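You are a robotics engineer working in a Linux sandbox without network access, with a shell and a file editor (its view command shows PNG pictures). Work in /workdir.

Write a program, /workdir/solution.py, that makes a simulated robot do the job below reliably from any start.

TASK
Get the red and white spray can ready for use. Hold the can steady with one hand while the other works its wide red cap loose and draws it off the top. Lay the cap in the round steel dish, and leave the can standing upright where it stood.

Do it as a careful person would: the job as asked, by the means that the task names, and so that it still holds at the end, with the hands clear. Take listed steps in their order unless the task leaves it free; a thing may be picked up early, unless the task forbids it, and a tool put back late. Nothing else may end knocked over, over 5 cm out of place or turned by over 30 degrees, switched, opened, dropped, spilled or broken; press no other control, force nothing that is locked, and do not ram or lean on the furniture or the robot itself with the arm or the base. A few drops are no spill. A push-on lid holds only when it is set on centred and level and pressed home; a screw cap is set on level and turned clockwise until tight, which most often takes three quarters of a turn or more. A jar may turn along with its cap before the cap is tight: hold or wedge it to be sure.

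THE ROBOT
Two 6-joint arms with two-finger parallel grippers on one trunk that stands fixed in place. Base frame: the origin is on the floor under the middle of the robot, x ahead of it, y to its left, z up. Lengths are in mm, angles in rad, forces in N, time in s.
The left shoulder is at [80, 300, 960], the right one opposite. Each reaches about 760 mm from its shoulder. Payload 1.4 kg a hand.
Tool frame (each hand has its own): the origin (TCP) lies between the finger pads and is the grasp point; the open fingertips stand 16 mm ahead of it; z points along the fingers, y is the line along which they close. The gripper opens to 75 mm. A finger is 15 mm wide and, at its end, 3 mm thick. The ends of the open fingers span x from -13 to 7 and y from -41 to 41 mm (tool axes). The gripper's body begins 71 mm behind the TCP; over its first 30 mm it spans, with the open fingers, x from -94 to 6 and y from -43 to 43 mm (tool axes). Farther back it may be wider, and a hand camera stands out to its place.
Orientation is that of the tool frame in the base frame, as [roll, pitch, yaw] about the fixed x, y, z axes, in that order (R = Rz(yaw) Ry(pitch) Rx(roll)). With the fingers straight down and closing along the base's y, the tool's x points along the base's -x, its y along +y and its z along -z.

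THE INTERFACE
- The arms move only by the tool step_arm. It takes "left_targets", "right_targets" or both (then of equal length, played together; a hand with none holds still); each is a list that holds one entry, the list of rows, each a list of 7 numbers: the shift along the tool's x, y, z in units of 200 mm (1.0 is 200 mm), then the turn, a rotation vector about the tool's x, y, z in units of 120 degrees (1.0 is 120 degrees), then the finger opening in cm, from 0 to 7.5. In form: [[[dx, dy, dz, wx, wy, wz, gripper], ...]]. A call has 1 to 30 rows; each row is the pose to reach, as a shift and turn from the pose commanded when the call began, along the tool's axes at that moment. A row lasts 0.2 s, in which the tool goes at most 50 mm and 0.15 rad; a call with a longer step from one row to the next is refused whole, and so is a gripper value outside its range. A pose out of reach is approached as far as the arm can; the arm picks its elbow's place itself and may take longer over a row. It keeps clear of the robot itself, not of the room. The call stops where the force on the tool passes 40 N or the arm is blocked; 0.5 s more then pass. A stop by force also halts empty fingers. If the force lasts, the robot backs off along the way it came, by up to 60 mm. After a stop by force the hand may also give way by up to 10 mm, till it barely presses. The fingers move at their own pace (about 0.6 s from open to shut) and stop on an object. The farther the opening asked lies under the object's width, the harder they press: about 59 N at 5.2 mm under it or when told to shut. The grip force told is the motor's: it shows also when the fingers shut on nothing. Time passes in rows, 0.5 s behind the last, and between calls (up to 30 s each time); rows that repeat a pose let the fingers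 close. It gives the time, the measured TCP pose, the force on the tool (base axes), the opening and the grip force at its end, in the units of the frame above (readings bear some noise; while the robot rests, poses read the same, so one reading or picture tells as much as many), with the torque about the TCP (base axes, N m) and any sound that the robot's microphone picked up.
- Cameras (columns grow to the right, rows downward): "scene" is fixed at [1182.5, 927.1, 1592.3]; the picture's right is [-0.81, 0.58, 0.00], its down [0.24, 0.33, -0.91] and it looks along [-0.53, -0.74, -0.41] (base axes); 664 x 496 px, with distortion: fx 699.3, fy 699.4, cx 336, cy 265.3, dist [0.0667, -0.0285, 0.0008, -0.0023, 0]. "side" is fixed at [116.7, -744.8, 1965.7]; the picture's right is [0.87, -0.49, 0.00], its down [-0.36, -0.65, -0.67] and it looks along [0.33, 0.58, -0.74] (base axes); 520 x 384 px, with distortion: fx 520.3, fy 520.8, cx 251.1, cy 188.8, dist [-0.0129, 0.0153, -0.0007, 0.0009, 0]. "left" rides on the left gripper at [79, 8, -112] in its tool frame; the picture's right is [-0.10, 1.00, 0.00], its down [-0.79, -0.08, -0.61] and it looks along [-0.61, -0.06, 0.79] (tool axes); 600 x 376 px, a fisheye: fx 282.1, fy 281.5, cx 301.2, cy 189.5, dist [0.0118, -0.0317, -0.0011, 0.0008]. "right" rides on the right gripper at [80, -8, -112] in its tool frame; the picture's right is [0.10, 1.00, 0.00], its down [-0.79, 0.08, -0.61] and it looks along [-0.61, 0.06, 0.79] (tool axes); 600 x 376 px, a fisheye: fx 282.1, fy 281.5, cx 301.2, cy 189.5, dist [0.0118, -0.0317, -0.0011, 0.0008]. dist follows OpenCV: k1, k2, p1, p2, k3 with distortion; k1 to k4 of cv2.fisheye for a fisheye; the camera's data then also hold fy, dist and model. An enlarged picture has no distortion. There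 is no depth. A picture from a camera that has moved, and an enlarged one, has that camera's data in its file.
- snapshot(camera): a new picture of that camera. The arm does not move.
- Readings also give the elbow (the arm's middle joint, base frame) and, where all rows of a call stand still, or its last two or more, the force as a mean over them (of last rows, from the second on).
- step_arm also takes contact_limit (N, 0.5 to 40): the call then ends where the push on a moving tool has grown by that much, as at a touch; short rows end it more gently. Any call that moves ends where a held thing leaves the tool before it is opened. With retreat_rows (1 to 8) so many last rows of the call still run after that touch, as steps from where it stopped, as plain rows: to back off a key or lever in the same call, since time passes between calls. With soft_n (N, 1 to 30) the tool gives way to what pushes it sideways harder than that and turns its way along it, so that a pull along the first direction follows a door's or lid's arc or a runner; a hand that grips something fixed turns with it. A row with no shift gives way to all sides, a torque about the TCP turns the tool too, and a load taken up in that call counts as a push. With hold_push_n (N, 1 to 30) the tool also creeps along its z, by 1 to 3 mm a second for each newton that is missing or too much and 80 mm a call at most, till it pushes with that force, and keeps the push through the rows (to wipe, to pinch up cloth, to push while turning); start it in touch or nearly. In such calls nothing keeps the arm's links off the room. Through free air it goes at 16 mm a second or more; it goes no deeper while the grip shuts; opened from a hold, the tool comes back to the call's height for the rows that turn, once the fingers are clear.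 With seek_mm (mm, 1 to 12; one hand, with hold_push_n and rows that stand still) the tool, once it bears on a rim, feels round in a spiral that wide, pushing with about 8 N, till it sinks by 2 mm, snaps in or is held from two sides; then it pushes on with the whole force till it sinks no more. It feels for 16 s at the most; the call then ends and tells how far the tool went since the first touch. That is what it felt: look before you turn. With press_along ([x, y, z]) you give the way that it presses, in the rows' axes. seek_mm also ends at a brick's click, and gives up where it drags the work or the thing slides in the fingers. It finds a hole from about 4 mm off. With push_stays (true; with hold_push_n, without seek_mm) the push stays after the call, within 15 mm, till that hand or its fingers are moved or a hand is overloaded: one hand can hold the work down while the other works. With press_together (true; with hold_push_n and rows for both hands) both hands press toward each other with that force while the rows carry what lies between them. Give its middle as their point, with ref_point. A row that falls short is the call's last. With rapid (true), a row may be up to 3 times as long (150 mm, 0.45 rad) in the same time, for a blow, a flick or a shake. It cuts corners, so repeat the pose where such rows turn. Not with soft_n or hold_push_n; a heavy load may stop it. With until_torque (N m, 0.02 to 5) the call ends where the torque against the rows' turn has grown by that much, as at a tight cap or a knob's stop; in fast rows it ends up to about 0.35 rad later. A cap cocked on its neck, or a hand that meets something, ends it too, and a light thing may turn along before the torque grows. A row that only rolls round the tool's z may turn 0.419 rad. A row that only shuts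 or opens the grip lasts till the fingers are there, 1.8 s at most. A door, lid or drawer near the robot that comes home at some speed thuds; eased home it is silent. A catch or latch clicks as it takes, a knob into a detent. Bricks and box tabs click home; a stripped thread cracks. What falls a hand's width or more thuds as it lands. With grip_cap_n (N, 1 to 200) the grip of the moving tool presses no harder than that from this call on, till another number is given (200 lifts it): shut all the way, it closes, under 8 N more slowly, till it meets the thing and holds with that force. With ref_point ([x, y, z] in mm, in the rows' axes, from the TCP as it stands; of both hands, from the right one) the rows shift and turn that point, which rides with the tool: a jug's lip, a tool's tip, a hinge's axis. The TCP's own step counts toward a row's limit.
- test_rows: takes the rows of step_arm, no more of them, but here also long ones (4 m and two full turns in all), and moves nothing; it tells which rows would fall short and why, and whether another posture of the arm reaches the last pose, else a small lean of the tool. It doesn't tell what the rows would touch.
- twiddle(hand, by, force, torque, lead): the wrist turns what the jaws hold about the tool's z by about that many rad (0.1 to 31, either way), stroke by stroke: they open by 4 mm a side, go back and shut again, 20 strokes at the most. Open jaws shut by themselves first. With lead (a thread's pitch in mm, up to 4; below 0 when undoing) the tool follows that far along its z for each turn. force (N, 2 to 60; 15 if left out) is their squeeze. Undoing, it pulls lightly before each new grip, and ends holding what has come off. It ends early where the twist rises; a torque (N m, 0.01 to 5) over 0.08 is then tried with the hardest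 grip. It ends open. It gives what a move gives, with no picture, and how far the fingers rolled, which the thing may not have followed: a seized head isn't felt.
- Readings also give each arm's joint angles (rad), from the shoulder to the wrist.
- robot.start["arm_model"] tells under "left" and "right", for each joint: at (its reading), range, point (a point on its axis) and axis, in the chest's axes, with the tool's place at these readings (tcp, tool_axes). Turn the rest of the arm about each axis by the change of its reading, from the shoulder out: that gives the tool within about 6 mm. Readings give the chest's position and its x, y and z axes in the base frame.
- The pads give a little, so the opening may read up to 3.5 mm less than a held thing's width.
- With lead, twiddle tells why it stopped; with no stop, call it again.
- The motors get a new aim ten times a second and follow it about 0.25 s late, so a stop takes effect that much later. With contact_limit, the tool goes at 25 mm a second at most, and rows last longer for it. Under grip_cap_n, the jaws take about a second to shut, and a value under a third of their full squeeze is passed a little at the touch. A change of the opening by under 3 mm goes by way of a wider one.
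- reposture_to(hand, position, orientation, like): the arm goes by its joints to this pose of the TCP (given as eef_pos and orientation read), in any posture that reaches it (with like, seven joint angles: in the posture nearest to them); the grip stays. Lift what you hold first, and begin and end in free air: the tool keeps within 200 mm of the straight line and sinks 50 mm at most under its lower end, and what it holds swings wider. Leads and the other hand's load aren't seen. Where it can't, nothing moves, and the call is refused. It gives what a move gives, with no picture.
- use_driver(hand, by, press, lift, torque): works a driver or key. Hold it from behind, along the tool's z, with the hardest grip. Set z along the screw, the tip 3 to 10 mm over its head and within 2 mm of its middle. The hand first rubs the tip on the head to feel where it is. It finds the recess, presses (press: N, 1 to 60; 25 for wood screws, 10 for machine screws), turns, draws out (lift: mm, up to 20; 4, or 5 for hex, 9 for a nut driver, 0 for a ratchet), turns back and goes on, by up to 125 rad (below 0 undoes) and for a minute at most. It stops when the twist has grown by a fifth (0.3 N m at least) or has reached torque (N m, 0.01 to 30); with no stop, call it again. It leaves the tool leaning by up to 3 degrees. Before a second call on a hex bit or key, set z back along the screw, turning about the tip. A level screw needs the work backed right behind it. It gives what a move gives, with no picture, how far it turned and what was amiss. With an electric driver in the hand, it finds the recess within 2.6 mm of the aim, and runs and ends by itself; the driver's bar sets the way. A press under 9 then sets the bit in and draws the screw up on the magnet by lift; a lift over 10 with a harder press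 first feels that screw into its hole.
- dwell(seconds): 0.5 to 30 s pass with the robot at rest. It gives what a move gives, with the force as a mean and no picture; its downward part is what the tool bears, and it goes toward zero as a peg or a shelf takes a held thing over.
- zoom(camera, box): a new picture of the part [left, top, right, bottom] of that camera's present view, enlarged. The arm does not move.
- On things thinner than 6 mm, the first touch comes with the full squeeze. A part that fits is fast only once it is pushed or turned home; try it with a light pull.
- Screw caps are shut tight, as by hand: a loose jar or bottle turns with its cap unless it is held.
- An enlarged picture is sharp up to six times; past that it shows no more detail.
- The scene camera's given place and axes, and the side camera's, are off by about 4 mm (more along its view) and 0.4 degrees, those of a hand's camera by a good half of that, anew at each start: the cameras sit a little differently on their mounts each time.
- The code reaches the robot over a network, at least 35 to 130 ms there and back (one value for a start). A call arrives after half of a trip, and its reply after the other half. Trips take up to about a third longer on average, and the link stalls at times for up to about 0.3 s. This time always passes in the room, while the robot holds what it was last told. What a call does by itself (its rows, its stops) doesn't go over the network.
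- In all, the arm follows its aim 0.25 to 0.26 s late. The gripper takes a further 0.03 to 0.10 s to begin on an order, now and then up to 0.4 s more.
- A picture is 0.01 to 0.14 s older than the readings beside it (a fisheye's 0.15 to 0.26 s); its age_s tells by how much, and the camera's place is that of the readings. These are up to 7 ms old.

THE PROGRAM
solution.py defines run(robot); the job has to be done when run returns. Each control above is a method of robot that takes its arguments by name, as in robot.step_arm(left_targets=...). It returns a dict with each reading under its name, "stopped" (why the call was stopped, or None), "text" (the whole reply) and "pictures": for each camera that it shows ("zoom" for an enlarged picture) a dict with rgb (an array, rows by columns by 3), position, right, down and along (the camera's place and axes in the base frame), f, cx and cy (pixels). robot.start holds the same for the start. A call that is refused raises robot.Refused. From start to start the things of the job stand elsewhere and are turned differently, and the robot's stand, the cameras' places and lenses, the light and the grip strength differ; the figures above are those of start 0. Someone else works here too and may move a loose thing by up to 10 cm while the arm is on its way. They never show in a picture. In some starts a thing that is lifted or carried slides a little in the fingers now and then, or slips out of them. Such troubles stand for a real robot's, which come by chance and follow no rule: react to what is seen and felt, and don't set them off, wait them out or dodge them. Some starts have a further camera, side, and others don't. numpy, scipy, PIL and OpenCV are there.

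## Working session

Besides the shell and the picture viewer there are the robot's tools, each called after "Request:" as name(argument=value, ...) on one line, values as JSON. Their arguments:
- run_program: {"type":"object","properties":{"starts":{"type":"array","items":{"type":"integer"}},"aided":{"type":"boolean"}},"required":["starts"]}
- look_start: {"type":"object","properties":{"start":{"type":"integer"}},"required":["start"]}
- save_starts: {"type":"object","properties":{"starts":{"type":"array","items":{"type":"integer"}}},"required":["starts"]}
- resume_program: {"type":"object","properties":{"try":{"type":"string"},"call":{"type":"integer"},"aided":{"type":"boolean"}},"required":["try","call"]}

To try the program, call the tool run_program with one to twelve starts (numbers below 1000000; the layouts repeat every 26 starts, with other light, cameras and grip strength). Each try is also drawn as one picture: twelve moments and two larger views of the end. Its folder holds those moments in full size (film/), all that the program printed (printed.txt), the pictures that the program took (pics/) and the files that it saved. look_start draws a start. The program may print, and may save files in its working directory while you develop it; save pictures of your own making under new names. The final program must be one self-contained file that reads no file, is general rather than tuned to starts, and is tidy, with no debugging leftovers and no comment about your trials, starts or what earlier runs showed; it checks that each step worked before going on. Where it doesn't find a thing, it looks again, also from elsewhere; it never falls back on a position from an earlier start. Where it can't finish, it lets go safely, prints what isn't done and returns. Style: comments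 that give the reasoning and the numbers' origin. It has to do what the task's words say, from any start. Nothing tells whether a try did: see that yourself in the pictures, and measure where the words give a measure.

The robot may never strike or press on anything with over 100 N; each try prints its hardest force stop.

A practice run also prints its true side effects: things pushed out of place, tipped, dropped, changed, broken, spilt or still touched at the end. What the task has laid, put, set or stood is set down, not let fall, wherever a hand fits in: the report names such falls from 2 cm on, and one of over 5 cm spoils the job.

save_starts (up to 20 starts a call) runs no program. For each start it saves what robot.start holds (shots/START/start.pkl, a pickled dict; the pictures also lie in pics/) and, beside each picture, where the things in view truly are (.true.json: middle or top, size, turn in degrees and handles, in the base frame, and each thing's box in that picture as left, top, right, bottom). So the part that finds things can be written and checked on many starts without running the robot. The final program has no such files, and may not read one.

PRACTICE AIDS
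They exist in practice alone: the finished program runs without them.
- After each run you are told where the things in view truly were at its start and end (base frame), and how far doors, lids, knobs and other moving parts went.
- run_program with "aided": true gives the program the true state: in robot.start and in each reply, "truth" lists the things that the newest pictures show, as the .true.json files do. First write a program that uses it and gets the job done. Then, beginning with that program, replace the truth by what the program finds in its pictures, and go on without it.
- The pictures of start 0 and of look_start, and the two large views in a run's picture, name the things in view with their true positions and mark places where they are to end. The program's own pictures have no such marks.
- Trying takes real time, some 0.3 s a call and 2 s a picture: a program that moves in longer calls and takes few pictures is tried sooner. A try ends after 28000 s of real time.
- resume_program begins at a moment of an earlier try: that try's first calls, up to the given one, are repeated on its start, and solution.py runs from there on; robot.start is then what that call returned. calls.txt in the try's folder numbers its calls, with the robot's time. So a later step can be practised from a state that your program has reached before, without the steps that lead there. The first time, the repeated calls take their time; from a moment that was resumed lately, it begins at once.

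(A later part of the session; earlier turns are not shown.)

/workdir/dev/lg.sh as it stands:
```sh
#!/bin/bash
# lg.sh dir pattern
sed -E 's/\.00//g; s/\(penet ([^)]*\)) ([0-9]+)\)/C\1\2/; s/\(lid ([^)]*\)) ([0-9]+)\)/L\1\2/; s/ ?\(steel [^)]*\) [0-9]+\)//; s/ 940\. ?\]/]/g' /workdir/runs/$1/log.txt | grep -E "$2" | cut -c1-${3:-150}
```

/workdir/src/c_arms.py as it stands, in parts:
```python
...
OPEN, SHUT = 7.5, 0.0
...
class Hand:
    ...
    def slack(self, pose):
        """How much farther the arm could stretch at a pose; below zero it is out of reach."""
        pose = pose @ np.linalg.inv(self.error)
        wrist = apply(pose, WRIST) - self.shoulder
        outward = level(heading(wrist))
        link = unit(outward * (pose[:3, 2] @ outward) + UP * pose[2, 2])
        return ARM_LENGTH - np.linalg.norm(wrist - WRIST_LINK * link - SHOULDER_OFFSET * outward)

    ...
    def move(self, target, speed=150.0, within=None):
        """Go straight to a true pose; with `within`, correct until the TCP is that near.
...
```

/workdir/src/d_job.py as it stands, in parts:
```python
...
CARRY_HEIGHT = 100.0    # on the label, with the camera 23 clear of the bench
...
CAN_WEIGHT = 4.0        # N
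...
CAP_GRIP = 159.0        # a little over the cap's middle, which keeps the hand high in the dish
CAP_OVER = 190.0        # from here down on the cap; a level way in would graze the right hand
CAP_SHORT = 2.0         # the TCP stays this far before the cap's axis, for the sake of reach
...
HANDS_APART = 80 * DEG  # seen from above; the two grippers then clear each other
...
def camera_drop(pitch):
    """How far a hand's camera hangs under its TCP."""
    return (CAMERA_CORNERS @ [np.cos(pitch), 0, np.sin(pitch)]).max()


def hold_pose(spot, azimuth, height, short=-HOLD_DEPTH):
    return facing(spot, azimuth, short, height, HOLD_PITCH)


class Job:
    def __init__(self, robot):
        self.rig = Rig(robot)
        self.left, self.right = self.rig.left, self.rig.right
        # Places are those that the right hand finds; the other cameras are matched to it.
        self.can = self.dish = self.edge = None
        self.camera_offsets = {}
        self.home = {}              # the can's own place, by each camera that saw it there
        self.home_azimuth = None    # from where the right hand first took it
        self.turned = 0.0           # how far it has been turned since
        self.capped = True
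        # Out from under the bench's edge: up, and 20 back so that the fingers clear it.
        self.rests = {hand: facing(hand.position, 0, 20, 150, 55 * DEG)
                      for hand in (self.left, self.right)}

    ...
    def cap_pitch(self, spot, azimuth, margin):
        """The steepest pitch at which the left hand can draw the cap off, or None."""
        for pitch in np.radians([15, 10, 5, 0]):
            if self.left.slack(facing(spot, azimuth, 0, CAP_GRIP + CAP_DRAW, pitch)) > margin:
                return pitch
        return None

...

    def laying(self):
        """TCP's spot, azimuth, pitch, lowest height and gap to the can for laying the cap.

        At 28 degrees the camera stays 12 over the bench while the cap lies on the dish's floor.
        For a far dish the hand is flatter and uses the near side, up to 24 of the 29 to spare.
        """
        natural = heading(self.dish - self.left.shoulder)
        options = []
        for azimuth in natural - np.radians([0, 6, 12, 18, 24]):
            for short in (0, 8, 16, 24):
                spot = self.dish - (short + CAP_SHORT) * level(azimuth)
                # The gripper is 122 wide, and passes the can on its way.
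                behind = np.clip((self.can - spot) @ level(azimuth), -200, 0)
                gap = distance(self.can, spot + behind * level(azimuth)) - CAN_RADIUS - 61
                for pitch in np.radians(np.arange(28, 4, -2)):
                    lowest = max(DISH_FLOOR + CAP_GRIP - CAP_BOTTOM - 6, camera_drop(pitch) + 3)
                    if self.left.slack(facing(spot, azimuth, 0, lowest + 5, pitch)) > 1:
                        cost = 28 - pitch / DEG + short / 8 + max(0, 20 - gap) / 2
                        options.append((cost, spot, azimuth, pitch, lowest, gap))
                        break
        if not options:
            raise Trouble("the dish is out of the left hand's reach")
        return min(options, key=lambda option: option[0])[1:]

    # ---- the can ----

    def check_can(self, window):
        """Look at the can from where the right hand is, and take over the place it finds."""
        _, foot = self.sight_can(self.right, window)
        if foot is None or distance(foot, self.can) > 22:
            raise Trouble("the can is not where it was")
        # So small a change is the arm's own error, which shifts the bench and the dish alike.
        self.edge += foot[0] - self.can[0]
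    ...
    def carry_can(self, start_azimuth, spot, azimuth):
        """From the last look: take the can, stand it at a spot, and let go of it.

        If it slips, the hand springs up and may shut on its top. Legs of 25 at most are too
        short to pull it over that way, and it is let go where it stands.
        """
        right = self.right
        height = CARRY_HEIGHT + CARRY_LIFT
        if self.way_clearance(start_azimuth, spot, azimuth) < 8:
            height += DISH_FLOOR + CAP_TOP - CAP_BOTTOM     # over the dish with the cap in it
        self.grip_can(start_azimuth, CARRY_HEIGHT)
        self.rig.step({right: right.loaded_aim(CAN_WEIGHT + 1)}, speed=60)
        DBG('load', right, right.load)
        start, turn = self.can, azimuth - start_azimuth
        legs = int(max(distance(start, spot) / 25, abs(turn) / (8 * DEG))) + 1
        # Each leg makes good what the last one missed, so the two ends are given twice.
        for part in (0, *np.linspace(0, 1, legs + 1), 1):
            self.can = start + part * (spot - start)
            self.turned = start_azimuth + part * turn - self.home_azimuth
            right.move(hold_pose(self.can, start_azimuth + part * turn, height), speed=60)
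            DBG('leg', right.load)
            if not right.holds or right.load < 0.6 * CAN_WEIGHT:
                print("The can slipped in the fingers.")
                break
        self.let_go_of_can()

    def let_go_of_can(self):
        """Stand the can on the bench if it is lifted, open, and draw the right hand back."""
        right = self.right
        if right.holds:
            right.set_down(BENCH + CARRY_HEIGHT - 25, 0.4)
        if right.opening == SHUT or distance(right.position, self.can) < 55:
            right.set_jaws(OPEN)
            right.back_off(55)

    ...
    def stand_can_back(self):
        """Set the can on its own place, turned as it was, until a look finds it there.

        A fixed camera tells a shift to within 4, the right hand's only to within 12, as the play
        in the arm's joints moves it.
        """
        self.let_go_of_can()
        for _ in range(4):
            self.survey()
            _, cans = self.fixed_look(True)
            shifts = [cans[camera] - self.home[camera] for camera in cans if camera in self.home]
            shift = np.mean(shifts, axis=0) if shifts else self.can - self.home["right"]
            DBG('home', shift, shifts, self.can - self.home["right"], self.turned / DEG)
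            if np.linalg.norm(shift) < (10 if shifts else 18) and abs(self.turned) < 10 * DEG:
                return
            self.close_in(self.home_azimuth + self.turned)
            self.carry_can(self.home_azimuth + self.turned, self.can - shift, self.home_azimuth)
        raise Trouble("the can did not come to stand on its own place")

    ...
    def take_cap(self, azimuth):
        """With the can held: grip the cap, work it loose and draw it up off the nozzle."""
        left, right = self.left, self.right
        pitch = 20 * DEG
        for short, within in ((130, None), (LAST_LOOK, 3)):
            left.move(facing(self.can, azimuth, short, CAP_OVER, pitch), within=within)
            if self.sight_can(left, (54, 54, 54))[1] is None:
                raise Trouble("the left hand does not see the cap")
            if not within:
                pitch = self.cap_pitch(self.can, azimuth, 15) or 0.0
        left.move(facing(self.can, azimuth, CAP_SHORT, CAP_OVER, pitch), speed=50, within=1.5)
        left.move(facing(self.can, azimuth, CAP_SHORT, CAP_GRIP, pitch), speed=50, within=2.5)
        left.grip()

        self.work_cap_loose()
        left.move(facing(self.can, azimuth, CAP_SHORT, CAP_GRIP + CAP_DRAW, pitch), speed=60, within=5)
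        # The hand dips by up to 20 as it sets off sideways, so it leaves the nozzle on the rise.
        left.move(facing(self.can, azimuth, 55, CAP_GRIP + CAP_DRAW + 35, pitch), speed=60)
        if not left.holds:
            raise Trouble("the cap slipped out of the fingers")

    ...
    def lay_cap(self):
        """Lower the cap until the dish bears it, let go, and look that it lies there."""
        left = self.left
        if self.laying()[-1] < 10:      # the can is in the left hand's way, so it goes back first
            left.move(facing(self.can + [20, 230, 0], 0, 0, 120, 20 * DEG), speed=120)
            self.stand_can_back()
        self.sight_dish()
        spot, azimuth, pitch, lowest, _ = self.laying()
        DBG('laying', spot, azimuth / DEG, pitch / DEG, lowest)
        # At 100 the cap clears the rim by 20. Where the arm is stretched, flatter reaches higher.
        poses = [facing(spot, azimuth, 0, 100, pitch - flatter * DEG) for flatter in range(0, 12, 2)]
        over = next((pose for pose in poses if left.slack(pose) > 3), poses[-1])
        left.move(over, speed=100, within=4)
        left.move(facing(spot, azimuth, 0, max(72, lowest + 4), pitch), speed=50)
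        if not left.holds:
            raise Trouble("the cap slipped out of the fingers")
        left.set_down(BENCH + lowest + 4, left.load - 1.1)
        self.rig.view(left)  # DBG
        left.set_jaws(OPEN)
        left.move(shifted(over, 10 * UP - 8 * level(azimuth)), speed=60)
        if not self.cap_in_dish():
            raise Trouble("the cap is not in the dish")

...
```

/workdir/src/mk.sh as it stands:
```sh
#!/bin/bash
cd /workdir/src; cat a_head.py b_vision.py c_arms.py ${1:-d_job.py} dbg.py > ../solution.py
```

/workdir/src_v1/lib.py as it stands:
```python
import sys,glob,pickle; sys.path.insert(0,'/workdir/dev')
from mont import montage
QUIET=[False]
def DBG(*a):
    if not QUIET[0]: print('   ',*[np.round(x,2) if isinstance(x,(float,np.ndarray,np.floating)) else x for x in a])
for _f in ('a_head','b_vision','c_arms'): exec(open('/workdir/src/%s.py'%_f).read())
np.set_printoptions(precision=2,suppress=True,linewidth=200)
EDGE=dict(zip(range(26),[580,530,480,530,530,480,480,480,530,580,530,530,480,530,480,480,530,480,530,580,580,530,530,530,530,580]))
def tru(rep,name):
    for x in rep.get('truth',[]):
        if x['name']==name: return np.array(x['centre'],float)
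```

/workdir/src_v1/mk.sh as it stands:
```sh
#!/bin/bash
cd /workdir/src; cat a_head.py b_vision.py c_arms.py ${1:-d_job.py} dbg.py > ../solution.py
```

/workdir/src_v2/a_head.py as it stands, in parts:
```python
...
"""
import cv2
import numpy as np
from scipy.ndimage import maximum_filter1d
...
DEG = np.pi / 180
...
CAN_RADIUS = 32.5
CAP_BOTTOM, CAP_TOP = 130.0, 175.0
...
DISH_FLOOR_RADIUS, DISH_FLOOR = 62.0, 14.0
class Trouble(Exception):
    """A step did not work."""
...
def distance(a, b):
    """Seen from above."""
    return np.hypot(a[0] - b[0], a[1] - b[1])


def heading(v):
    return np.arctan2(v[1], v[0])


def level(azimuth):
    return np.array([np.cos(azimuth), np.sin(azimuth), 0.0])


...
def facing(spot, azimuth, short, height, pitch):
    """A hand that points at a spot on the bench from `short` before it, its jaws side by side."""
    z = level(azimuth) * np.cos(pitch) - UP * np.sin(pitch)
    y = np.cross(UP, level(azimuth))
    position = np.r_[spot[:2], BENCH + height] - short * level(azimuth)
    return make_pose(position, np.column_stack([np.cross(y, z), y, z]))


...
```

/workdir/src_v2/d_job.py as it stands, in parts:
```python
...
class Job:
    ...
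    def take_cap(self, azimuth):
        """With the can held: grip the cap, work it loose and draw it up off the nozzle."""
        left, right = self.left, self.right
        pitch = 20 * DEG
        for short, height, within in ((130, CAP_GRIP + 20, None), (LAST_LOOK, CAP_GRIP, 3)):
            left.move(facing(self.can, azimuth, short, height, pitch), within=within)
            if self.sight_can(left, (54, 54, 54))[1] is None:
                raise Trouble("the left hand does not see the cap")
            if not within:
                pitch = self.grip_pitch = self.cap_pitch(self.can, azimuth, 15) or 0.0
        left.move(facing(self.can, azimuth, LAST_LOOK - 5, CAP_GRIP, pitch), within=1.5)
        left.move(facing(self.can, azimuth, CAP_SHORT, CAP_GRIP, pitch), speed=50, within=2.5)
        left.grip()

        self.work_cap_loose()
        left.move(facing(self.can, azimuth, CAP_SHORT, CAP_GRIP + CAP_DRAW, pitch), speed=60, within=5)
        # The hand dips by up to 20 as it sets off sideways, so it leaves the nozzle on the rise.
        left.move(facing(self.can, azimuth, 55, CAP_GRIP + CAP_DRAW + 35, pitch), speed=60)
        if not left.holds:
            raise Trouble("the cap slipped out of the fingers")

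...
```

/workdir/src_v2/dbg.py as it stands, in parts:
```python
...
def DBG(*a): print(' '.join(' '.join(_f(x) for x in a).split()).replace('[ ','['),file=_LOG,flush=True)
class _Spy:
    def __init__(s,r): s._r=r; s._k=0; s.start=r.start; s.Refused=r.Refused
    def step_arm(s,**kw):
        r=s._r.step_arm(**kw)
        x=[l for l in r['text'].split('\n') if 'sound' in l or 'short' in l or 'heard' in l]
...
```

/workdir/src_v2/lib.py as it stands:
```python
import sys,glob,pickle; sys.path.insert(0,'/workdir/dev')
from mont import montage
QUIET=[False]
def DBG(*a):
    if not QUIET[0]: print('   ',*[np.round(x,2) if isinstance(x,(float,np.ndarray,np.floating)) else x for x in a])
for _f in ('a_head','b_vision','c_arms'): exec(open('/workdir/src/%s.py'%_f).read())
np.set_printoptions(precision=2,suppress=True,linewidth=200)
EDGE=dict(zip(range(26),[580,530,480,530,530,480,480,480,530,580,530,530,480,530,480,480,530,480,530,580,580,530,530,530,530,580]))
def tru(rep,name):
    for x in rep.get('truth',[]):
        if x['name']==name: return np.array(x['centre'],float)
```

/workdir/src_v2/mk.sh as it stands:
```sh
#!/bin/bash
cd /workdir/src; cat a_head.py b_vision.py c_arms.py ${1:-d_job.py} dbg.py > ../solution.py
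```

```bash
cd /workdir; dev/lg.sh 018_start20 'move.* l |jaws.* l |down.* l |!!|TROUBLE|laying|^dish|snap.*left|in dish' 200 | tail -22; dev/lg.sh 018_start20 'move|jaws|load|leg|down' 200 | tail -16; cat src/t_plan.py
```

```text
move t76 l [631.1 -76.7 1097.6] [-50. 0.2 -0.1] w75.0 F[5 -3 2] lead[-1 0 4] -> [630.4 -75.8 1099. ] [-50. -0. 0.]
jaws t77 l [631.5 -76.3 1096.8] [-49.9 0.1 -0.2] w64.6 F[5 -3 0] lead[-1 0 5]
!! None (heard: pop)
move t83 l [630.7 -75.4 1156.4] [-50.2 0.1 -0. ] w64.2 F[2 -1 0] lead[-4 1 12] -> [630.4 -75.8 1154. ] [-50. -0. 0.]
move t85 l [595.1 -36.8 1193.8] [-49.7 -0.2 0.1] w64.4 F[6 -3 3] lead[-2 2 8] -> [596.4 -35.2 1189. ] [-50. -0. 0.]
move t87 l [631.4 28.1 1092.8] [-25.9 24.4 1. ] w63.5 F[-1 1 0] lead[3 2 -5] -> [636.2 27.3 1080. ] [-25.3 26. 0. ]
snap 16 left (C(626 -80 1021)1 L(624 21 1094)23)
dish ([744.68 -22.33] 0.65)
laying [723.97 -6.61] -37.21 12 74.89
move t91 l [725.8 -6. 1039.1] [-36.4 10.4 -0.5] w63.5 F[-10 3 -2] lead[1 1 -4] -> [724. -6.6 1040. ] [-37.2 10. 0. ]
move t92 l [724.2 -6.1 1016.7] [-37.5 12.4 -0.2] w63.3 F[0 0 1] lead[1 1 -2] -> [724. -6.6 1018.9] [-37.2 12. 0. ]
snap 17 left (C(626 -80 1021)1 L(713 -8 1015)13)
jaws t94 l [724.4 -7. 1014.7] [-37.5 12.4 -0.2] w75.0 F[3 -2 1] lead[0 1 0]
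move t96 l [719.4 -1.7 1037. ] [-37.2 11. 0.1] w75.0 F[7 -4 0] lead[-2 1 13] -> [717.6 -1.8 1050. ] [-37.2 10. 0. ]
move t97 l [636.5 31.4 1089.6] [-25.3 27.3 0.5] w75.0 F[-9 5 -5] lead[-2 -1 3] -> [636.1 28.8 1080. ] [-25.2 28. 0. ]
snap 18 left (C(626 -80 1021)1 L(722 -8 990)28)
in dish 0.99 [16. 12. 46.]
move t101 l [380.8 301.6 1095.1] [0.6 54.1 -0.1] w75.0 F[2 -2 3] lead[-5 -1 -2] -> [377.8 302.1 1090. ] [0. 55. 0.]
dish ([750.65 -34.] 0.55)
dish ([745.65 -41.5] 0.45)
dish ([749.93 -34.] 0.57)
dish ([744.93 -39.] 0.44)
leg 5.47
move t127 r [635.2 -93.9 1060.6] [35.4 10.5 -0.2] w63.8 F[7 2 -2] lead[3 -3 41] -> [637.3 -98.8 1062. ] [34.7 10. -0. ]
leg 5.65
move t128 r [641.8 -121.8 1060.2] [29.3 10.4 -0.4] w63.8 F[6 2 -2] lead[3 -2 43] -> [641.4 -120.7 1062. ] [29.4 10. 0. ]
leg 5.82
move t129 r [645.2 -142.3 1062.3] [24. 10.1 -0.4] w63.8 F[5 1 -3] lead[3 -2 43] -> [645.5 -142.6 1062. ] [24.2 10. -0. ]
leg 5.75
move t130 r [648.5 -164.4 1061.8] [18.6 10.1 -0.6] w63.8 F[2 0 -2] lead[4 -2 43] -> [649.6 -164.5 1062. ] [18.9 10. -0. ]
leg 5.76
move t132 r [653.6 -186.2 1062. ] [13.7 10.3 -0.3] w63.8 F[1 -1 -4] lead[4 -2 43] -> [653.6 -186.4 1062. ] [13.6 10. -0. ]
leg 5.75
move t133 r [661.9 -209.5 1089.2] [8.1 5.2 -0.5] w12.9 F[0 0 0] lead[0 -1 15] -> [657.6 -208.3 1062. ] [8.3 10. 0. ]
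leg 2.38
jaws t135 r [662.1 -210. 1090.4] [8.1 5. -0.4] w74.9 F[1 0 -1] lead[0 0 14]
move t137 r [609.1 -217.6 1099.5] [8. 4. -0.5] w74.9 F[5 1 1] lead[-1 -1 5] -> [607.7 -217.7 1090.4] [8.1 5. -0.4]
move t139 r [435.2 -243. 1125.9] [8.2 51. -0.2] w74.9 F[-4 0 -4] lead[1 0 -1] -> [437.2 -242.1 1120. ] [8.7 52. 0. ]
exec(open('lib.py').read()); exec(open('d_job.py').read()); import kin,time
QUIET[0]=True
class Rb: pass
for i in range(26):
    r=Rb(); r.start=kin.start(i); T=kin.truth(i); j=Job(r)
    d=T.get('steel parts dish') or T['parts dish']; j.dish=np.r_[np.array(d.get('centre',d.get('top')),float)[:2],BENCH]; j.can=np.r_[T['lid']['centre'][:2],BENCH]; j.edge=EDGE[i]
    t0=time.time()
    try:
        a0=heading(j.can-j.right.shoulder); spot,az=j.choose_spot(a0,True); gap=j.way_clearance(a0,spot,az); c=j.can; j.can=spot
        sp,a,p,lo,g=j.laying()
        print(i,c[:2],'->',spot[:2],'e+%.0f az %.0f p %.0f gap %.0f'%(spot[0]-j.edge,az/DEG,j.cap_pitch(spot,az-HANDS_APART,15)/DEG,gap),'STAY' if spot is c else '','lay %.0f az %.0f p %.0f'%(np.linalg.norm(sp-j.dish),a/DEG,p/DEG),j.dish[:2],"g %.0f"%g)
    except Trouble as e: print(i,e)
```

```bash
cd /workdir/src; python3 - <<'EOF'
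p='d_job.py'; s=open(p).read()
a=s.index('    def laying(self):'); b=s.index('    # ---- the can ----')
s=s[:a]+'''    def laying(self):
        """TCP's spot, azimuth, pitch and lowest height for laying the cap, and what that costs.

        At 28 degrees the camera stays 12 over the bench while the cap lies on the dish's floor.
        For a far dish the hand is flatter and uses the near side, up to 18 of the 29 to spare.
        """
        natural = heading(self.dish - self.left.shoulder)
        options = []
        for aside, short, pitch in product((0, 6, 12, 18, 24), (0, 6, 12, 18), range(4, 29, 2)):
            azimuth, tilt = natural - aside * DEG, pitch * DEG - self.grip_pitch
            # A tilted cap lands on its far edge and rocks back from there.
            rocks = CAP_HANG * np.sin(tilt) + CAN_RADIUS * (1 - np.cos(tilt))
            spot = self.dish + (rocks - short - CAP_SHORT) * level(azimuth)
            lowest = max(DISH_FLOOR + CAP_HANG - 6, camera_drop(pitch * DEG) + 3)
            if self.left.slack(facing(spot, azimuth, 0, lowest + 5, pitch * DEG)) > 1:
                # The gripper is 122 wide, and passes the can on its way.
                behind = np.clip((self.can - spot) @ level(azimuth), -200, 0)
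                gap = distance(self.can, spot + behind * level(azimuth)) - CAN_RADIUS - 61
                crowding = max(0, 20 - gap) + aside / 6
                options.append((28 - pitch + short / 4 + crowding,
                                spot, azimuth, pitch * DEG, lowest, crowding > 0))
        if not options:
            raise Trouble("the dish is out of the left hand's reach")
        return min(options, key=lambda option: option[0])[1:]

'''+s[b:]
s=s.replace('''"""TCP's spot, azimuth, pitch and lowest height for laying the cap, and what that costs.''','''"""TCP's spot, azimuth, pitch and lowest height to lay the cap, and whether the can hinders.''')
s=s.replace('''CAP_OVER =''','''CAP_HANG = CAP_GRIP - CAP_BOTTOM
CAP_OVER =''')
s=s.replace('''        self.capped = True
''','''        self.capped = True
        self.grip_pitch = 0.0       # the left hand's pitch at which the cap in it is level
''')
s=s.replace("pitch = self.cap_pitch(self.can, azimuth, 15) or 0.0","pitch = self.grip_pitch = self.cap_pitch(self.can, azimuth, 15) or 0.0")
s=s.replace("if self.laying()[-1] < 10:      # the can is in the left hand's way, so it goes back first","if self.laying()[-1]:       # the can is in the left hand's way, so it goes back first")
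s=s.replace("< (10 if shifts else 18)","< (12 if shifts else 18)")
s=s.replace('''        if right.opening == SHUT or distance(right.position, self.can) < 55:''','''        if right.opening == SHUT or distance(right.position, self.can) < 40:''')
open(p,'w').write(s)
p='a_head.py'; s=open(p).read()
s=s.replace('import cv2\n','from itertools import product\n\nimport cv2\n')
open(p,'w').write(s)
p='t_plan.py'; s=open(p).read()
s=s.replace("        sp,a,p,lo,g=j.laying()","        j.grip_pitch=j.cap_pitch(spot,az-HANDS_APART,15); sp,a,p,lo,g=j.laying()\n        if g: j.can=c; sp,a,p,lo,g2=j.laying(); g=1+g2; j.can=spot").replace("np.linalg.norm(sp-j.dish)","(sp-j.dish)@level(a)")
open(p,'w').write(s)
EOF
./mk.sh; python3 t_plan.py | cut -c1-140 | awk '{print}' | sed 's/.*lay/lay/' | paste - - 
```

```text
lay 9 az -8 p 28 [675. 209.] g 0	lay 9 az -11 p 28 [645. 185.] g 0
lay 5 az -19 p 28 [618. 107.] g 0	lay 9 az -23 p 28 [613.  65.] g 0
lay 9 az -14 p 28 [625. 156.] g 0	lay 9 az -15 p 28 [627. 146.] g 0
lay 9 az -28 p 28 [570.  34.] g 0	lay 5 az -11 p 28 [567. 197.] g 0
lay 9 az -21 p 28 [662.  73.] g 0	lay 9 az -15 p 28 [687. 134.] g 0
lay 9 az -17 p 28 [635. 119.] g 0	lay 9 az -14 p 28 [617. 156.] g 0
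lay 9 az -32 p 28 [562. -16.] g 0	lay 9 az -13 p 28 [613. 168.] g 0
lay 12 az -34 p 28 [595. -56.] g 0	lay 12 az -11 p 28 [612. 197.] g 0
lay 5 az -17 p 28 [631. 122.] g 0	lay 5 az -21 p 28 [620.  85.] g 0
lay 12 az -15 p 28 [631. 147.] g 0	lay 15 az -15 p 28 [688. 132.] g 0
lay -18 az -26 p 8 [744. -34.] g 1	lay 9 az -17 p 28 [695. 106.] g 0
lay 9 az -9 p 28 [618. 214.] g 0	lay 9 az -20 p 28 [611.  95.] g 0
lay 9 az -15 p 28 [633. 151.] g 0	lay 15 az -15 p 28 [688. 126.] g 0
```

Request:
run_program(starts=[46,9,11,12,15,17,22,28,29,30,31,32], aided=true)

```text
start 46: the program ran to its end; ended at 171 s after 133 calls; force stops 0; side effects: none; picture: runs/019_start46/film.png
truly, at the start (base frame, mm): penetrating oil can middle [649.0, -210.0, 1021.0], turned -148.0 degrees; parts dish top [744.0, -34.0, 954.0], turned -85.0 degrees; lid middle [649.0, -210.0, 1093.0], turned -148.0 degrees; steel parts dish middle [744.0, -34.0, 961.0], turned -85.0 degrees
truly, at the end (base frame, mm): penetrating oil can middle [638.0, -214.0, 1021.0], turned -147.0 degrees; parts dish top [744.0, -34.0, 954.0], turned -85.0 degrees; lid middle [720.0, -23.0, 977.0], turned -91.0 degrees; steel parts dish middle [744.0, -34.0, 961.0], turned -85.0 degrees
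truly, parts that move: hex cover bolt turns from 0 (shut) to 180 (open) degrees: 0 at the start, 0 to 0 on the way, 0 at the end; shaft handwheel turns from 0 (shut) to 360 (open) degrees: -0 at the start, -0 to -0 on the way, -0 at the end; gearbox cover slides from -1 (shut) to 1 (open) mm: 0 at the start, 0 to 0 on the way, 0 at the end; slotted cover screw turns from 0 (shut) to 360 (open) degrees: 0 at the start, 0 to 0 on the way, 0 at the end; socket cap screw turns from 0 (shut) to 360 (open) degrees: 0 at the start, 0 to 0 on the way, 0 at the end

start 9: the program ran to its end; ended at 181 s after 140 calls; force stops 0; side effects: none; picture: runs/019_start9/film.png
truly, at the start (base frame, mm): penetrating oil can middle [620.0, -186.0, 1021.0], turned 123.0 degrees; parts dish top [687.0, 134.0, 954.0], turned -117.0 degrees; lid middle [620.0, -186.0, 1093.0], turned 123.0 degrees; steel parts dish middle [687.0, 134.0, 961.0], turned -117.0 degrees
truly, at the end (base frame, mm): penetrating oil can middle [617.0, -184.0, 1021.0], turned 109.0 degrees; parts dish top [687.0, 134.0, 954.0], turned -117.0 degrees; lid middle [682.0, 135.0, 977.0], turned -177.0 degrees; steel parts dish middle [687.0, 134.0, 961.0], turned -117.0 degrees
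truly, parts that move: shaft handwheel turns from 0 (shut) to 360 (open) degrees: -0 at the start, -0 to -0 on the way, -0 at the end; hex cover bolt turns from 0 (shut) to 180 (open) degrees: 0 at the start, 0 to 0 on the way, 0 at the end
The can slipped in the fingers.

start 11: the program ran to its end; ended at 149 s after 122 calls; force stops 0; side effects: none; picture: runs/019_start11/film.png
truly, at the start (base frame, mm): penetrating oil can middle [658.0, -119.0, 1021.0], turned 174.0 degrees; parts dish top [617.0, 156.0, 954.0], turned 127.0 degrees; steel parts dish middle [617.0, 156.0, 961.0], turned 127.0 degrees; lid middle [658.0, -119.0, 1093.0], turned 174.0 degrees; orange flat screwdriver middle [830.0, -252.0, 953.0], turned -86.0 degrees
truly, at the end (base frame, mm): penetrating oil can middle [655.0, -119.0, 1021.0], turned 175.0 degrees; parts dish top [617.0, 156.0, 954.0], turned 127.0 degrees; lid middle [610.0, 160.0, 977.0], turned -150.0 degrees; steel parts dish middle [617.0, 156.0, 961.0], turned 127.0 degrees; orange flat screwdriver middle [830.0, -252.0, 953.0], turned -86.0 degrees; broad plastic scraper middle [826.0, -52.0, 942.0], turned -87.0 degrees
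truly, parts that move: shaft handwheel turns from 0 (shut) to 360 (open) degrees: -0 at the start, -0 to -0 on the way, -0 at the end; hex cover bolt turns from 0 (shut) to 180 (open) degrees: 0 at the start, 0 to 0 on the way, 0 at the end

start 12: the program ran to its end; ended at 148 s after 122 calls; force stops 0; side effects: none; picture: runs/019_start12/film.png
truly, at the start (base frame, mm): penetrating oil can middle [550.0, -197.0, 1021.0], turned -25.0 degrees; parts dish top [562.0, -16.0, 954.0], turned -35.0 degrees; lid middle [550.0, -197.0, 1093.0], turned -25.0 degrees; steel parts dish middle [562.0, -16.0, 961.0], turned -35.0 degrees
truly, at the end (base frame, mm): penetrating oil can middle [540.0, -193.0, 1021.0], turned -25.0 degrees; parts dish top [562.0, -16.0, 954.0], turned -35.0 degrees; lid middle [552.0, -7.0, 977.0], turned 6.0 degrees; steel parts dish middle [562.0, -16.0, 961.0], turned -35.0 degrees
truly, parts that move: shaft handwheel turns from 0 (shut) to 360 (open) degrees: -0 at the start, -0 to -0 on the way, -0 at the end; hex cover bolt turns from 0 (shut) to 180 (open) degrees: 0 at the start, 0 to 0 on the way, 0 at the end; slotted cover screw turns from 0 (shut) to 360 (open) degrees: 0 at the start, 0 to 0 on the way, 0 at the end; gearbox cover slides from -1 (shut) to 1 (open) mm: 0 at the start, 0 to 0 on the way, 0 at the end

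start 15: the program ran to its end; ended at 146 s after 124 calls; force stops 0; side effects: none; picture: runs/019_start15/film.png
truly, at the start (base frame, mm): penetrating oil can middle [568.0, -92.0, 1021.0], turned -95.0 degrees; parts dish top [612.0, 197.0, 954.0], turned -109.0 degrees; steel parts dish middle [612.0, 197.0, 961.0], turned -109.0 degrees; lid middle [568.0, -92.0, 1093.0], turned -95.0 degrees
truly, at the end (base frame, mm): penetrating oil can middle [564.0, -93.0, 1021.0], turned -96.0 degrees; parts dish top [612.0, 197.0, 954.0], turned -109.0 degrees; lid middle [613.0, 199.0, 977.0], turned -49.0 degrees; steel parts dish middle [612.0, 197.0, 961.0], turned -109.0 degrees; orange flat screwdriver middle [780.0, -202.0, 953.0], turned -86.0 degrees
truly, parts that move: shaft handwheel turns from 0 (shut) to 360 (open) degrees: -0 at the start, -0 to -0 on the way, -0 at the end; hex cover bolt turns from 0 (shut) to 180 (open) degrees: 0 at the start, 0 to 0 on the way, 0 at the end

start 17: the program ran to its end; ended at 76 s after 61 calls; force stops 0; side effects: none; picture: runs/019_start17/film.png
truly, at the start (base frame, mm): penetrating oil can middle [536.0, -84.0, 1021.0], turned 23.0 degrees; parts dish top [620.0, 85.0, 954.0], turned -28.0 degrees; lid middle [536.0, -84.0, 1093.0], turned 23.0 degrees; steel parts dish middle [620.0, 85.0, 961.0], turned -28.0 degrees
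truly, at the end (base frame, mm): penetrating oil can middle [533.0, -84.0, 1021.0], turned 21.0 degrees; parts dish top [620.0, 85.0, 954.0], turned -28.0 degrees; lid middle [612.0, 90.0, 977.0], turned 55.0 degrees; steel parts dish middle [620.0, 85.0, 961.0], turned -28.0 degrees
truly, parts that move: shaft handwheel turns from 0 (shut) to 360 (open) degrees: -0 at the start, -0 to -0 on the way, -0 at the end

start 22: the program ran to its end; ended at 182 s after 148 calls; force stops 0; side effects: none; picture: runs/019_start22/film.png
truly, at the start (base frame, mm): penetrating oil can middle [613.0, -160.0, 1021.0], turned 82.0 degrees; parts dish top [618.0, 214.0, 954.0], turned -65.0 degrees; steel parts dish middle [618.0, 214.0, 961.0], turned -65.0 degrees; lid middle [613.0, -160.0, 1093.0], turned 82.0 degrees
truly, at the end (base frame, mm): penetrating oil can middle [602.0, -163.0, 1021.0], turned 60.0 degrees; parts dish top [618.0, 214.0, 954.0], turned -65.0 degrees; lid middle [621.0, 214.0, 977.0], turned 116.0 degrees; steel parts dish middle [618.0, 214.0, 961.0], turned -65.0 degrees
truly, parts that move: hex cover bolt turns from 0 (shut) to 180 (open) degrees: 0 at the start, 0 to 0 on the way, 0 at the end; shaft handwheel turns from 0 (shut) to 360 (open) degrees: -0 at the start, -0 to -0 on the way, -0 at the end; gearbox cover slides from -1 (shut) to 1 (open) mm: 0 at the start, 0 to 0 on the way, 0 at the end; slotted cover screw turns from 0 (shut) to 360 (open) degrees: 0 at the start, 0 to 0 on the way, 0 at the end; socket cap screw turns from 0 (shut) to 360 (open) degrees: 0 at the start, 0 to 0 on the way, 0 at the end
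The can slipped in the fingers.

start 28: the program ran to its end; ended at 74 s after 57 calls; force stops 0; side effects: none; picture: runs/019_start28/film.png
truly, at the start (base frame, mm): penetrating oil can middle [520.0, -81.0, 1021.0], turned -111.0 degrees; parts dish top [618.0, 107.0, 954.0], turned 173.0 degrees; steel parts dish middle [618.0, 107.0, 961.0], turned 173.0 degrees; lid middle [520.0, -81.0, 1093.0], turned -111.0 degrees
truly, at the end (base frame, mm): penetrating oil can middle [520.0, -81.0, 1021.0], turned -108.0 degrees; parts dish top [618.0, 107.0, 954.0], turned 173.0 degrees; lid middle [617.0, 109.0, 977.0], turned -76.0 degrees; steel parts dish middle [618.0, 107.0, 961.0], turned 173.0 degrees
truly, parts that move: shaft handwheel turns from 0 (shut) to 360 (open) degrees: -0 at the start, -0 to -0 on the way, -0 at the end; hex cover bolt turns from 0 (shut) to 180 (open) degrees: 0 at the start, 0 to 0 on the way, 0 at the end

start 29: the program ran to its end; ended at 154 s after 121 calls; force stops 0; side effects: none; picture: runs/019_start29/film.png
truly, at the start (base frame, mm): penetrating oil can middle [676.0, -162.0, 1021.0], turned -124.0 degrees; parts dish top [613.0, 65.0, 954.0], turned -24.0 degrees; steel parts dish middle [613.0, 65.0, 961.0], turned -24.0 degrees; lid middle [676.0, -162.0, 1093.0], turned -124.0 degrees
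truly, at the end (base frame, mm): penetrating oil can middle [671.0, -161.0, 1021.0], turned -123.0 degrees; parts dish top [613.0, 65.0, 954.0], turned -24.0 degrees; lid middle [608.0, 73.0, 977.0], turned -78.0 degrees; steel parts dish middle [613.0, 65.0, 961.0], turned -24.0 degrees; orange flat screwdriver middle [830.0, -202.0, 953.0], turned -86.0 degrees
truly, parts that move: shaft handwheel turns from 0 (shut) to 360 (open) degrees: -0 at the start, -0 to -0 on the way, -0 at the end; hex cover bolt turns from 0 (shut) to 180 (open) degrees: 0 at the start, 0 to 0 on the way, 0 at the end; gearbox cover slides from -1 (shut) to 1 (open) mm: 0 at the start, 0 to 0 on the way, 0 at the end; slotted cover screw turns from 0 (shut) to 360 (open) degrees: 0 at the start, 0 to 0 on the way, 0 at the end; socket cap screw turns from 0 (shut) to 360 (open) degrees: 0 at the start, 0 to 0 on the way, 0 at the end; filler pipe turns from 0 (shut) to 180 (open) degrees: 0 at the start, 0 to 0 on the way, 0 at the end

start 30: the program ran to its end; ended at 203 s after 161 calls; force stops 0; side effects: none; picture: runs/019_start30/film.png
truly, at the start (base frame, mm): penetrating oil can middle [591.0, -250.0, 1021.0], turned 90.0 degrees; parts dish top [625.0, 156.0, 954.0], turned 180.0 degrees; steel parts dish middle [625.0, 156.0, 961.0], turned 180.0 degrees; lid middle [591.0, -250.0, 1093.0], turned 90.0 degrees
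truly, at the end (base frame, mm): penetrating oil can middle [587.0, -249.0, 1021.0], turned 93.0 degrees; parts dish top [625.0, 156.0, 954.0], turned 180.0 degrees; lid middle [623.0, 161.0, 977.0], turned 154.0 degrees; steel parts dish middle [625.0, 156.0, 961.0], turned 180.0 degrees
truly, parts that move: hex cover bolt turns from 0 (shut) to 180 (open) degrees: 0 at the start, 0 to 0 on the way, 0 at the end; shaft handwheel turns from 0 (shut) to 360 (open) degrees: -0 at the start, -0 to -0 on the way, -0 at the end; socket cap screw turns from 0 (shut) to 360 (open) degrees: 0 at the start, 0 to 0 on the way, 0 at the end; gearbox cover slides from -1 (shut) to 1 (open) mm: 0 at the start, 0 to 0 on the way, 0 at the end; slotted cover screw turns from 0 (shut) to 360 (open) degrees: 0 at the start, 0 to 0 on the way, 0 at the end; filler pipe turns from 0 (shut) to 180 (open) degrees: 0 at the start, 0 to 0 on the way, 0 at the end

start 31: the program ran to its end; ended at 137 s after 114 calls; force stops 0; side effects: none; picture: runs/019_start31/film.png
truly, at the start (base frame, mm): penetrating oil can middle [565.0, -143.0, 1021.0], turned 155.0 degrees; parts dish top [627.0, 146.0, 954.0], turned 103.0 degrees; steel parts dish middle [627.0, 146.0, 961.0], turned 103.0 degrees; lid middle [565.0, -143.0, 1093.0], turned 155.0 degrees
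truly, at the end (base frame, mm): penetrating oil can middle [561.0, -141.0, 1021.0], turned 157.0 degrees; parts dish top [627.0, 146.0, 954.0], turned 103.0 degrees; lid middle [617.0, 148.0, 977.0], turned -167.0 degrees; steel parts dish middle [627.0, 146.0, 961.0], turned 103.0 degrees
truly, parts that move: shaft handwheel turns from 0 (shut) to 360 (open) degrees: -0 at the start, -0 to -0 on the way, -0 at the end; hex cover bolt turns from 0 (shut) to 180 (open) degrees: 0 at the start, 0 to 0 on the way, 0 at the end; slotted cover screw turns from 0 (shut) to 360 (open) degrees: 0 at the start, 0 to 0 on the way, 0 at the end; gearbox cover slides from -1 (shut) to 1 (open) mm: 0 at the start, 0 to 0 on the way, 0 at the end

start 32: the program ran to its end; ended at 157 s after 132 calls; force stops 0; side effects: none; picture: runs/019_start32/film.png
truly, at the start (base frame, mm): penetrating oil can middle [524.0, -246.0, 1021.0], turned -56.0 degrees; parts dish top [570.0, 34.0, 954.0], turned -138.0 degrees; lid middle [524.0, -246.0, 1093.0], turned -56.0 degrees; steel parts dish middle [570.0, 34.0, 961.0], turned -138.0 degrees
truly, at the end (base frame, mm): penetrating oil can middle [514.0, -248.0, 1021.0], turned -59.0 degrees; parts dish top [570.0, 34.0, 954.0], turned -138.0 degrees; lid middle [567.0, 40.0, 977.0], turned -7.0 degrees; steel parts dish middle [570.0, 34.0, 961.0], turned -138.0 degrees
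truly, parts that move: hex cover bolt turns from 0 (shut) to 180 (open) degrees: 0 at the start, 0 to 0 on the way, 0 at the end; shaft handwheel turns from 0 (shut) to 360 (open) degrees: -0 at the start, -0 to -0 on the way, -0 at the end; socket cap screw turns from 0 (shut) to 360 (open) degrees: 0 at the start, 0 to 0 on the way, 0 at the end; gearbox cover slides from -1 (shut) to 1 (open) mm: 0 at the start, 0 to 0 on the way, 0 at the end; filler pipe turns from 0 (shut) to 180 (open) degrees: 0 at the start, 0 to 0 on the way, 0 at the end
```

```bash
cd /workdir; python3 dev/sum.py 019; for d in runs/01[4-9]_*; do echo -n "$(basename $d): "; grep -E '^(move|jaws|down) t[0-9]+ l ' $d/log.txt | grep -oE ' w[0-9.]+' | grep -v 'w7[45]' | uniq | tr -d '\n'; echo -n "  | R:"; grep -E '^(move|jaws|down|load) t[0-9]+ r ' $d/log.txt | grep -oE ' w[0-9.]+' | sed 's/w7[45].*/|/' | uniq | tr -d '\n'; echo; done
```

```text
start9 | tilt1 q0.73 pull 2.40 | carries 3 | home 156,114,7 | Ldish 0.51 | in 1.00
start11 | tilt1 q0.71 pull 2.40 | carries 2 | home 108,4 | Ldish 0.58 | in 0.98
start12 | tilt2 q0.75 pull 4.80 | carries 2 | home 46,11 | Ldish 0.59 | in 1.00
start15 | tilt1 q0.71 pull 2.40 | carries 2 | home 33,5 | Ldish 0.60 | in 1.00
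start17 | tilt0 q0.76 pull 3.60 | carries 0 | home 6 | Ldish 0.60 | in 1.00
start22 | tilt2 q0.81 pull 4.80 | carries 3 | home 103,11 | Ldish 0.62 | in 1.00
start28 | tilt2 q0.83 pull 3.60 | carries 0 | home 3 | Ldish 0.62 | in 1.00
start29 | tilt1 q0.76 pull 2.40 | carries 2 | home 139,5 | Ldish 0.64 | in 1.00
start30 | tilt2 q0.72 pull 3.60 | carries 3 | home 210,18,4 | Ldish 0.61 | in 1.00
start31 | tilt1 q0.67 pull 1.20 | carries 2 | home 45,4 | Ldish 0.56 | in 1.00
start32 | tilt1 q0.74 pull 3.60 | carries 2 | home 114,10 | Ldish 0.57 | in 1.00
start46 | tilt0 q0.69 pull 3.60 | carries 2 | home 132,11,11 | Ldish 0.70 | in 0.87
014_start1:  w64.1 w63.8  | R: | w65.0 | w65.0 | w64.7 | w65.0 |
014_start20:  w64.6 w64.4  | R: | w64.2 | w64.0
014_start23:  w64.9  | R: | w64.9 | w64.9 | w64.7 |
014_start8:   | R: |
015_start23:   | R:
016_start1:   | R:
017_start20:   | R: | w64.2 w63.6
017_start26:  w64.4 w63.9  | R: | w64.3 | w64.4 | w64.3 |
017_start38:  w64.8  | R: | w64.8 | w64.8 | w64.8 | w64.8 |
017_start40:   | R: | w63.8 | w63.8
017_start42:  w64.5 w63.5  | R: | w64.8 w63.9 | w64.8 | w64.8 |
017_start8:  w64.9 w64.7  | R: | w65.0 | w64.7 | w64.7 | w64.7 w13.7 w13.5
018_start19:  w64.7 w64.1  | R: | w64.1 |
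018_start20:  w64.6 w64.2 w64.4 w63.5 w63.3  | R: | w64.2 | w63.8 | w63.8 w12.9 |
018_start24:  w64.5  | R: | w64.5 | w64.2 | w64.5 |
018_start25:  w64.2 w63.5  | R: | w64.2 w63.2 | w63.9 | w64.2 | w63.9 |
018_start40:  w64.6  | R: | w63.8 w63.5 | w63.8 | w64.0 |
018_start8:  w64.7 w64.0  | R: | w64.7 | w64.6 | w64.4 w64.0 | w64.9 w13.9 | w64.9 w64.1 | w64.7 w63.6 w63.4 | w64.9 |
019_start11:  w64.5  | R: | w64.5 | w65.0 | w64.5 |
019_start12:  w64.4 w64.3  | R: | w65.0 | w65.4 | w65.2 w65.3 |
019_start15:  w64.5  | R: | w64.5 | w64.5 | w64.5 |
019_start17:  w64.4 w64.0  | R: | w64.8 |
019_start22:  w64.0  | R: | w65.1 w64.0 | w64.7 | w64.7 | w64.7 |
019_start28:  w64.1 w63.9  | R: | w64.6 |
019_start29:  w63.9  | R: | w64.9 | w64.6 | w64.3 |
019_start30:  w64.4 w64.0  | R: | w64.1 | w64.0 | w64.0 | w64.4 |
019_start31:  w64.2 w63.9  | R: | w64.2 | w64.2 | w64.2 |
019_start32:  w64.9 w64.6  | R: | w64.6 | w64.6 | w64.6 |
019_start46:  w64.5  | R: | w65.1 | w64.8 | w64.5 w64.2 |
019_start9:  w63.7  | R: | w64.7 w64.4 w64.0 w63.7 w64.0 | w65.0 | w64.0 w14.2 | w64.0 |grep: runs/015_start23/log.txt: No such file or directory
grep: runs/015_start23/log.txt: No such file or directory
grep: runs/016_start1/log.txt: No such file or directory
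grep: runs/016_start1/log.txt: No such file or directory
```

```bash
cd /workdir/src; python3 - <<'EOF'
p='d_job.py'; s=open(p).read()
a=s.index('        legs = int(max('); b=s.index('    def let_go_of_can(')
s=s[:a]+'''        count = int(max(distance(start, spot) / 25, abs(turn) / (8 * DEG))) + 1
        # Each leg makes good what the last one missed, so lifting and lowering are given twice.
        aloft = [(part, height) for part in (0, *np.linspace(0, 1, count + 1))]
        for part, height in aloft + [(1, CARRY_HEIGHT)] * 2:
            self.can = start + part * (spot - start)
            self.turned = start_azimuth + part * turn - self.home_azimuth
            right.move(hold_pose(self.can, start_azimuth + part * turn, height), speed=60)
            DBG('leg', right.load)
            if not right.holds or right.load < 0.6 * CAN_WEIGHT:
                if height > CARRY_HEIGHT:
                    print("The can slipped in the fingers.")
                break
        self.let_go_of_can()

'''+s[b:]
open(p,'w').write(s)
EOF
./mk.sh
```

```text
(no output)
```

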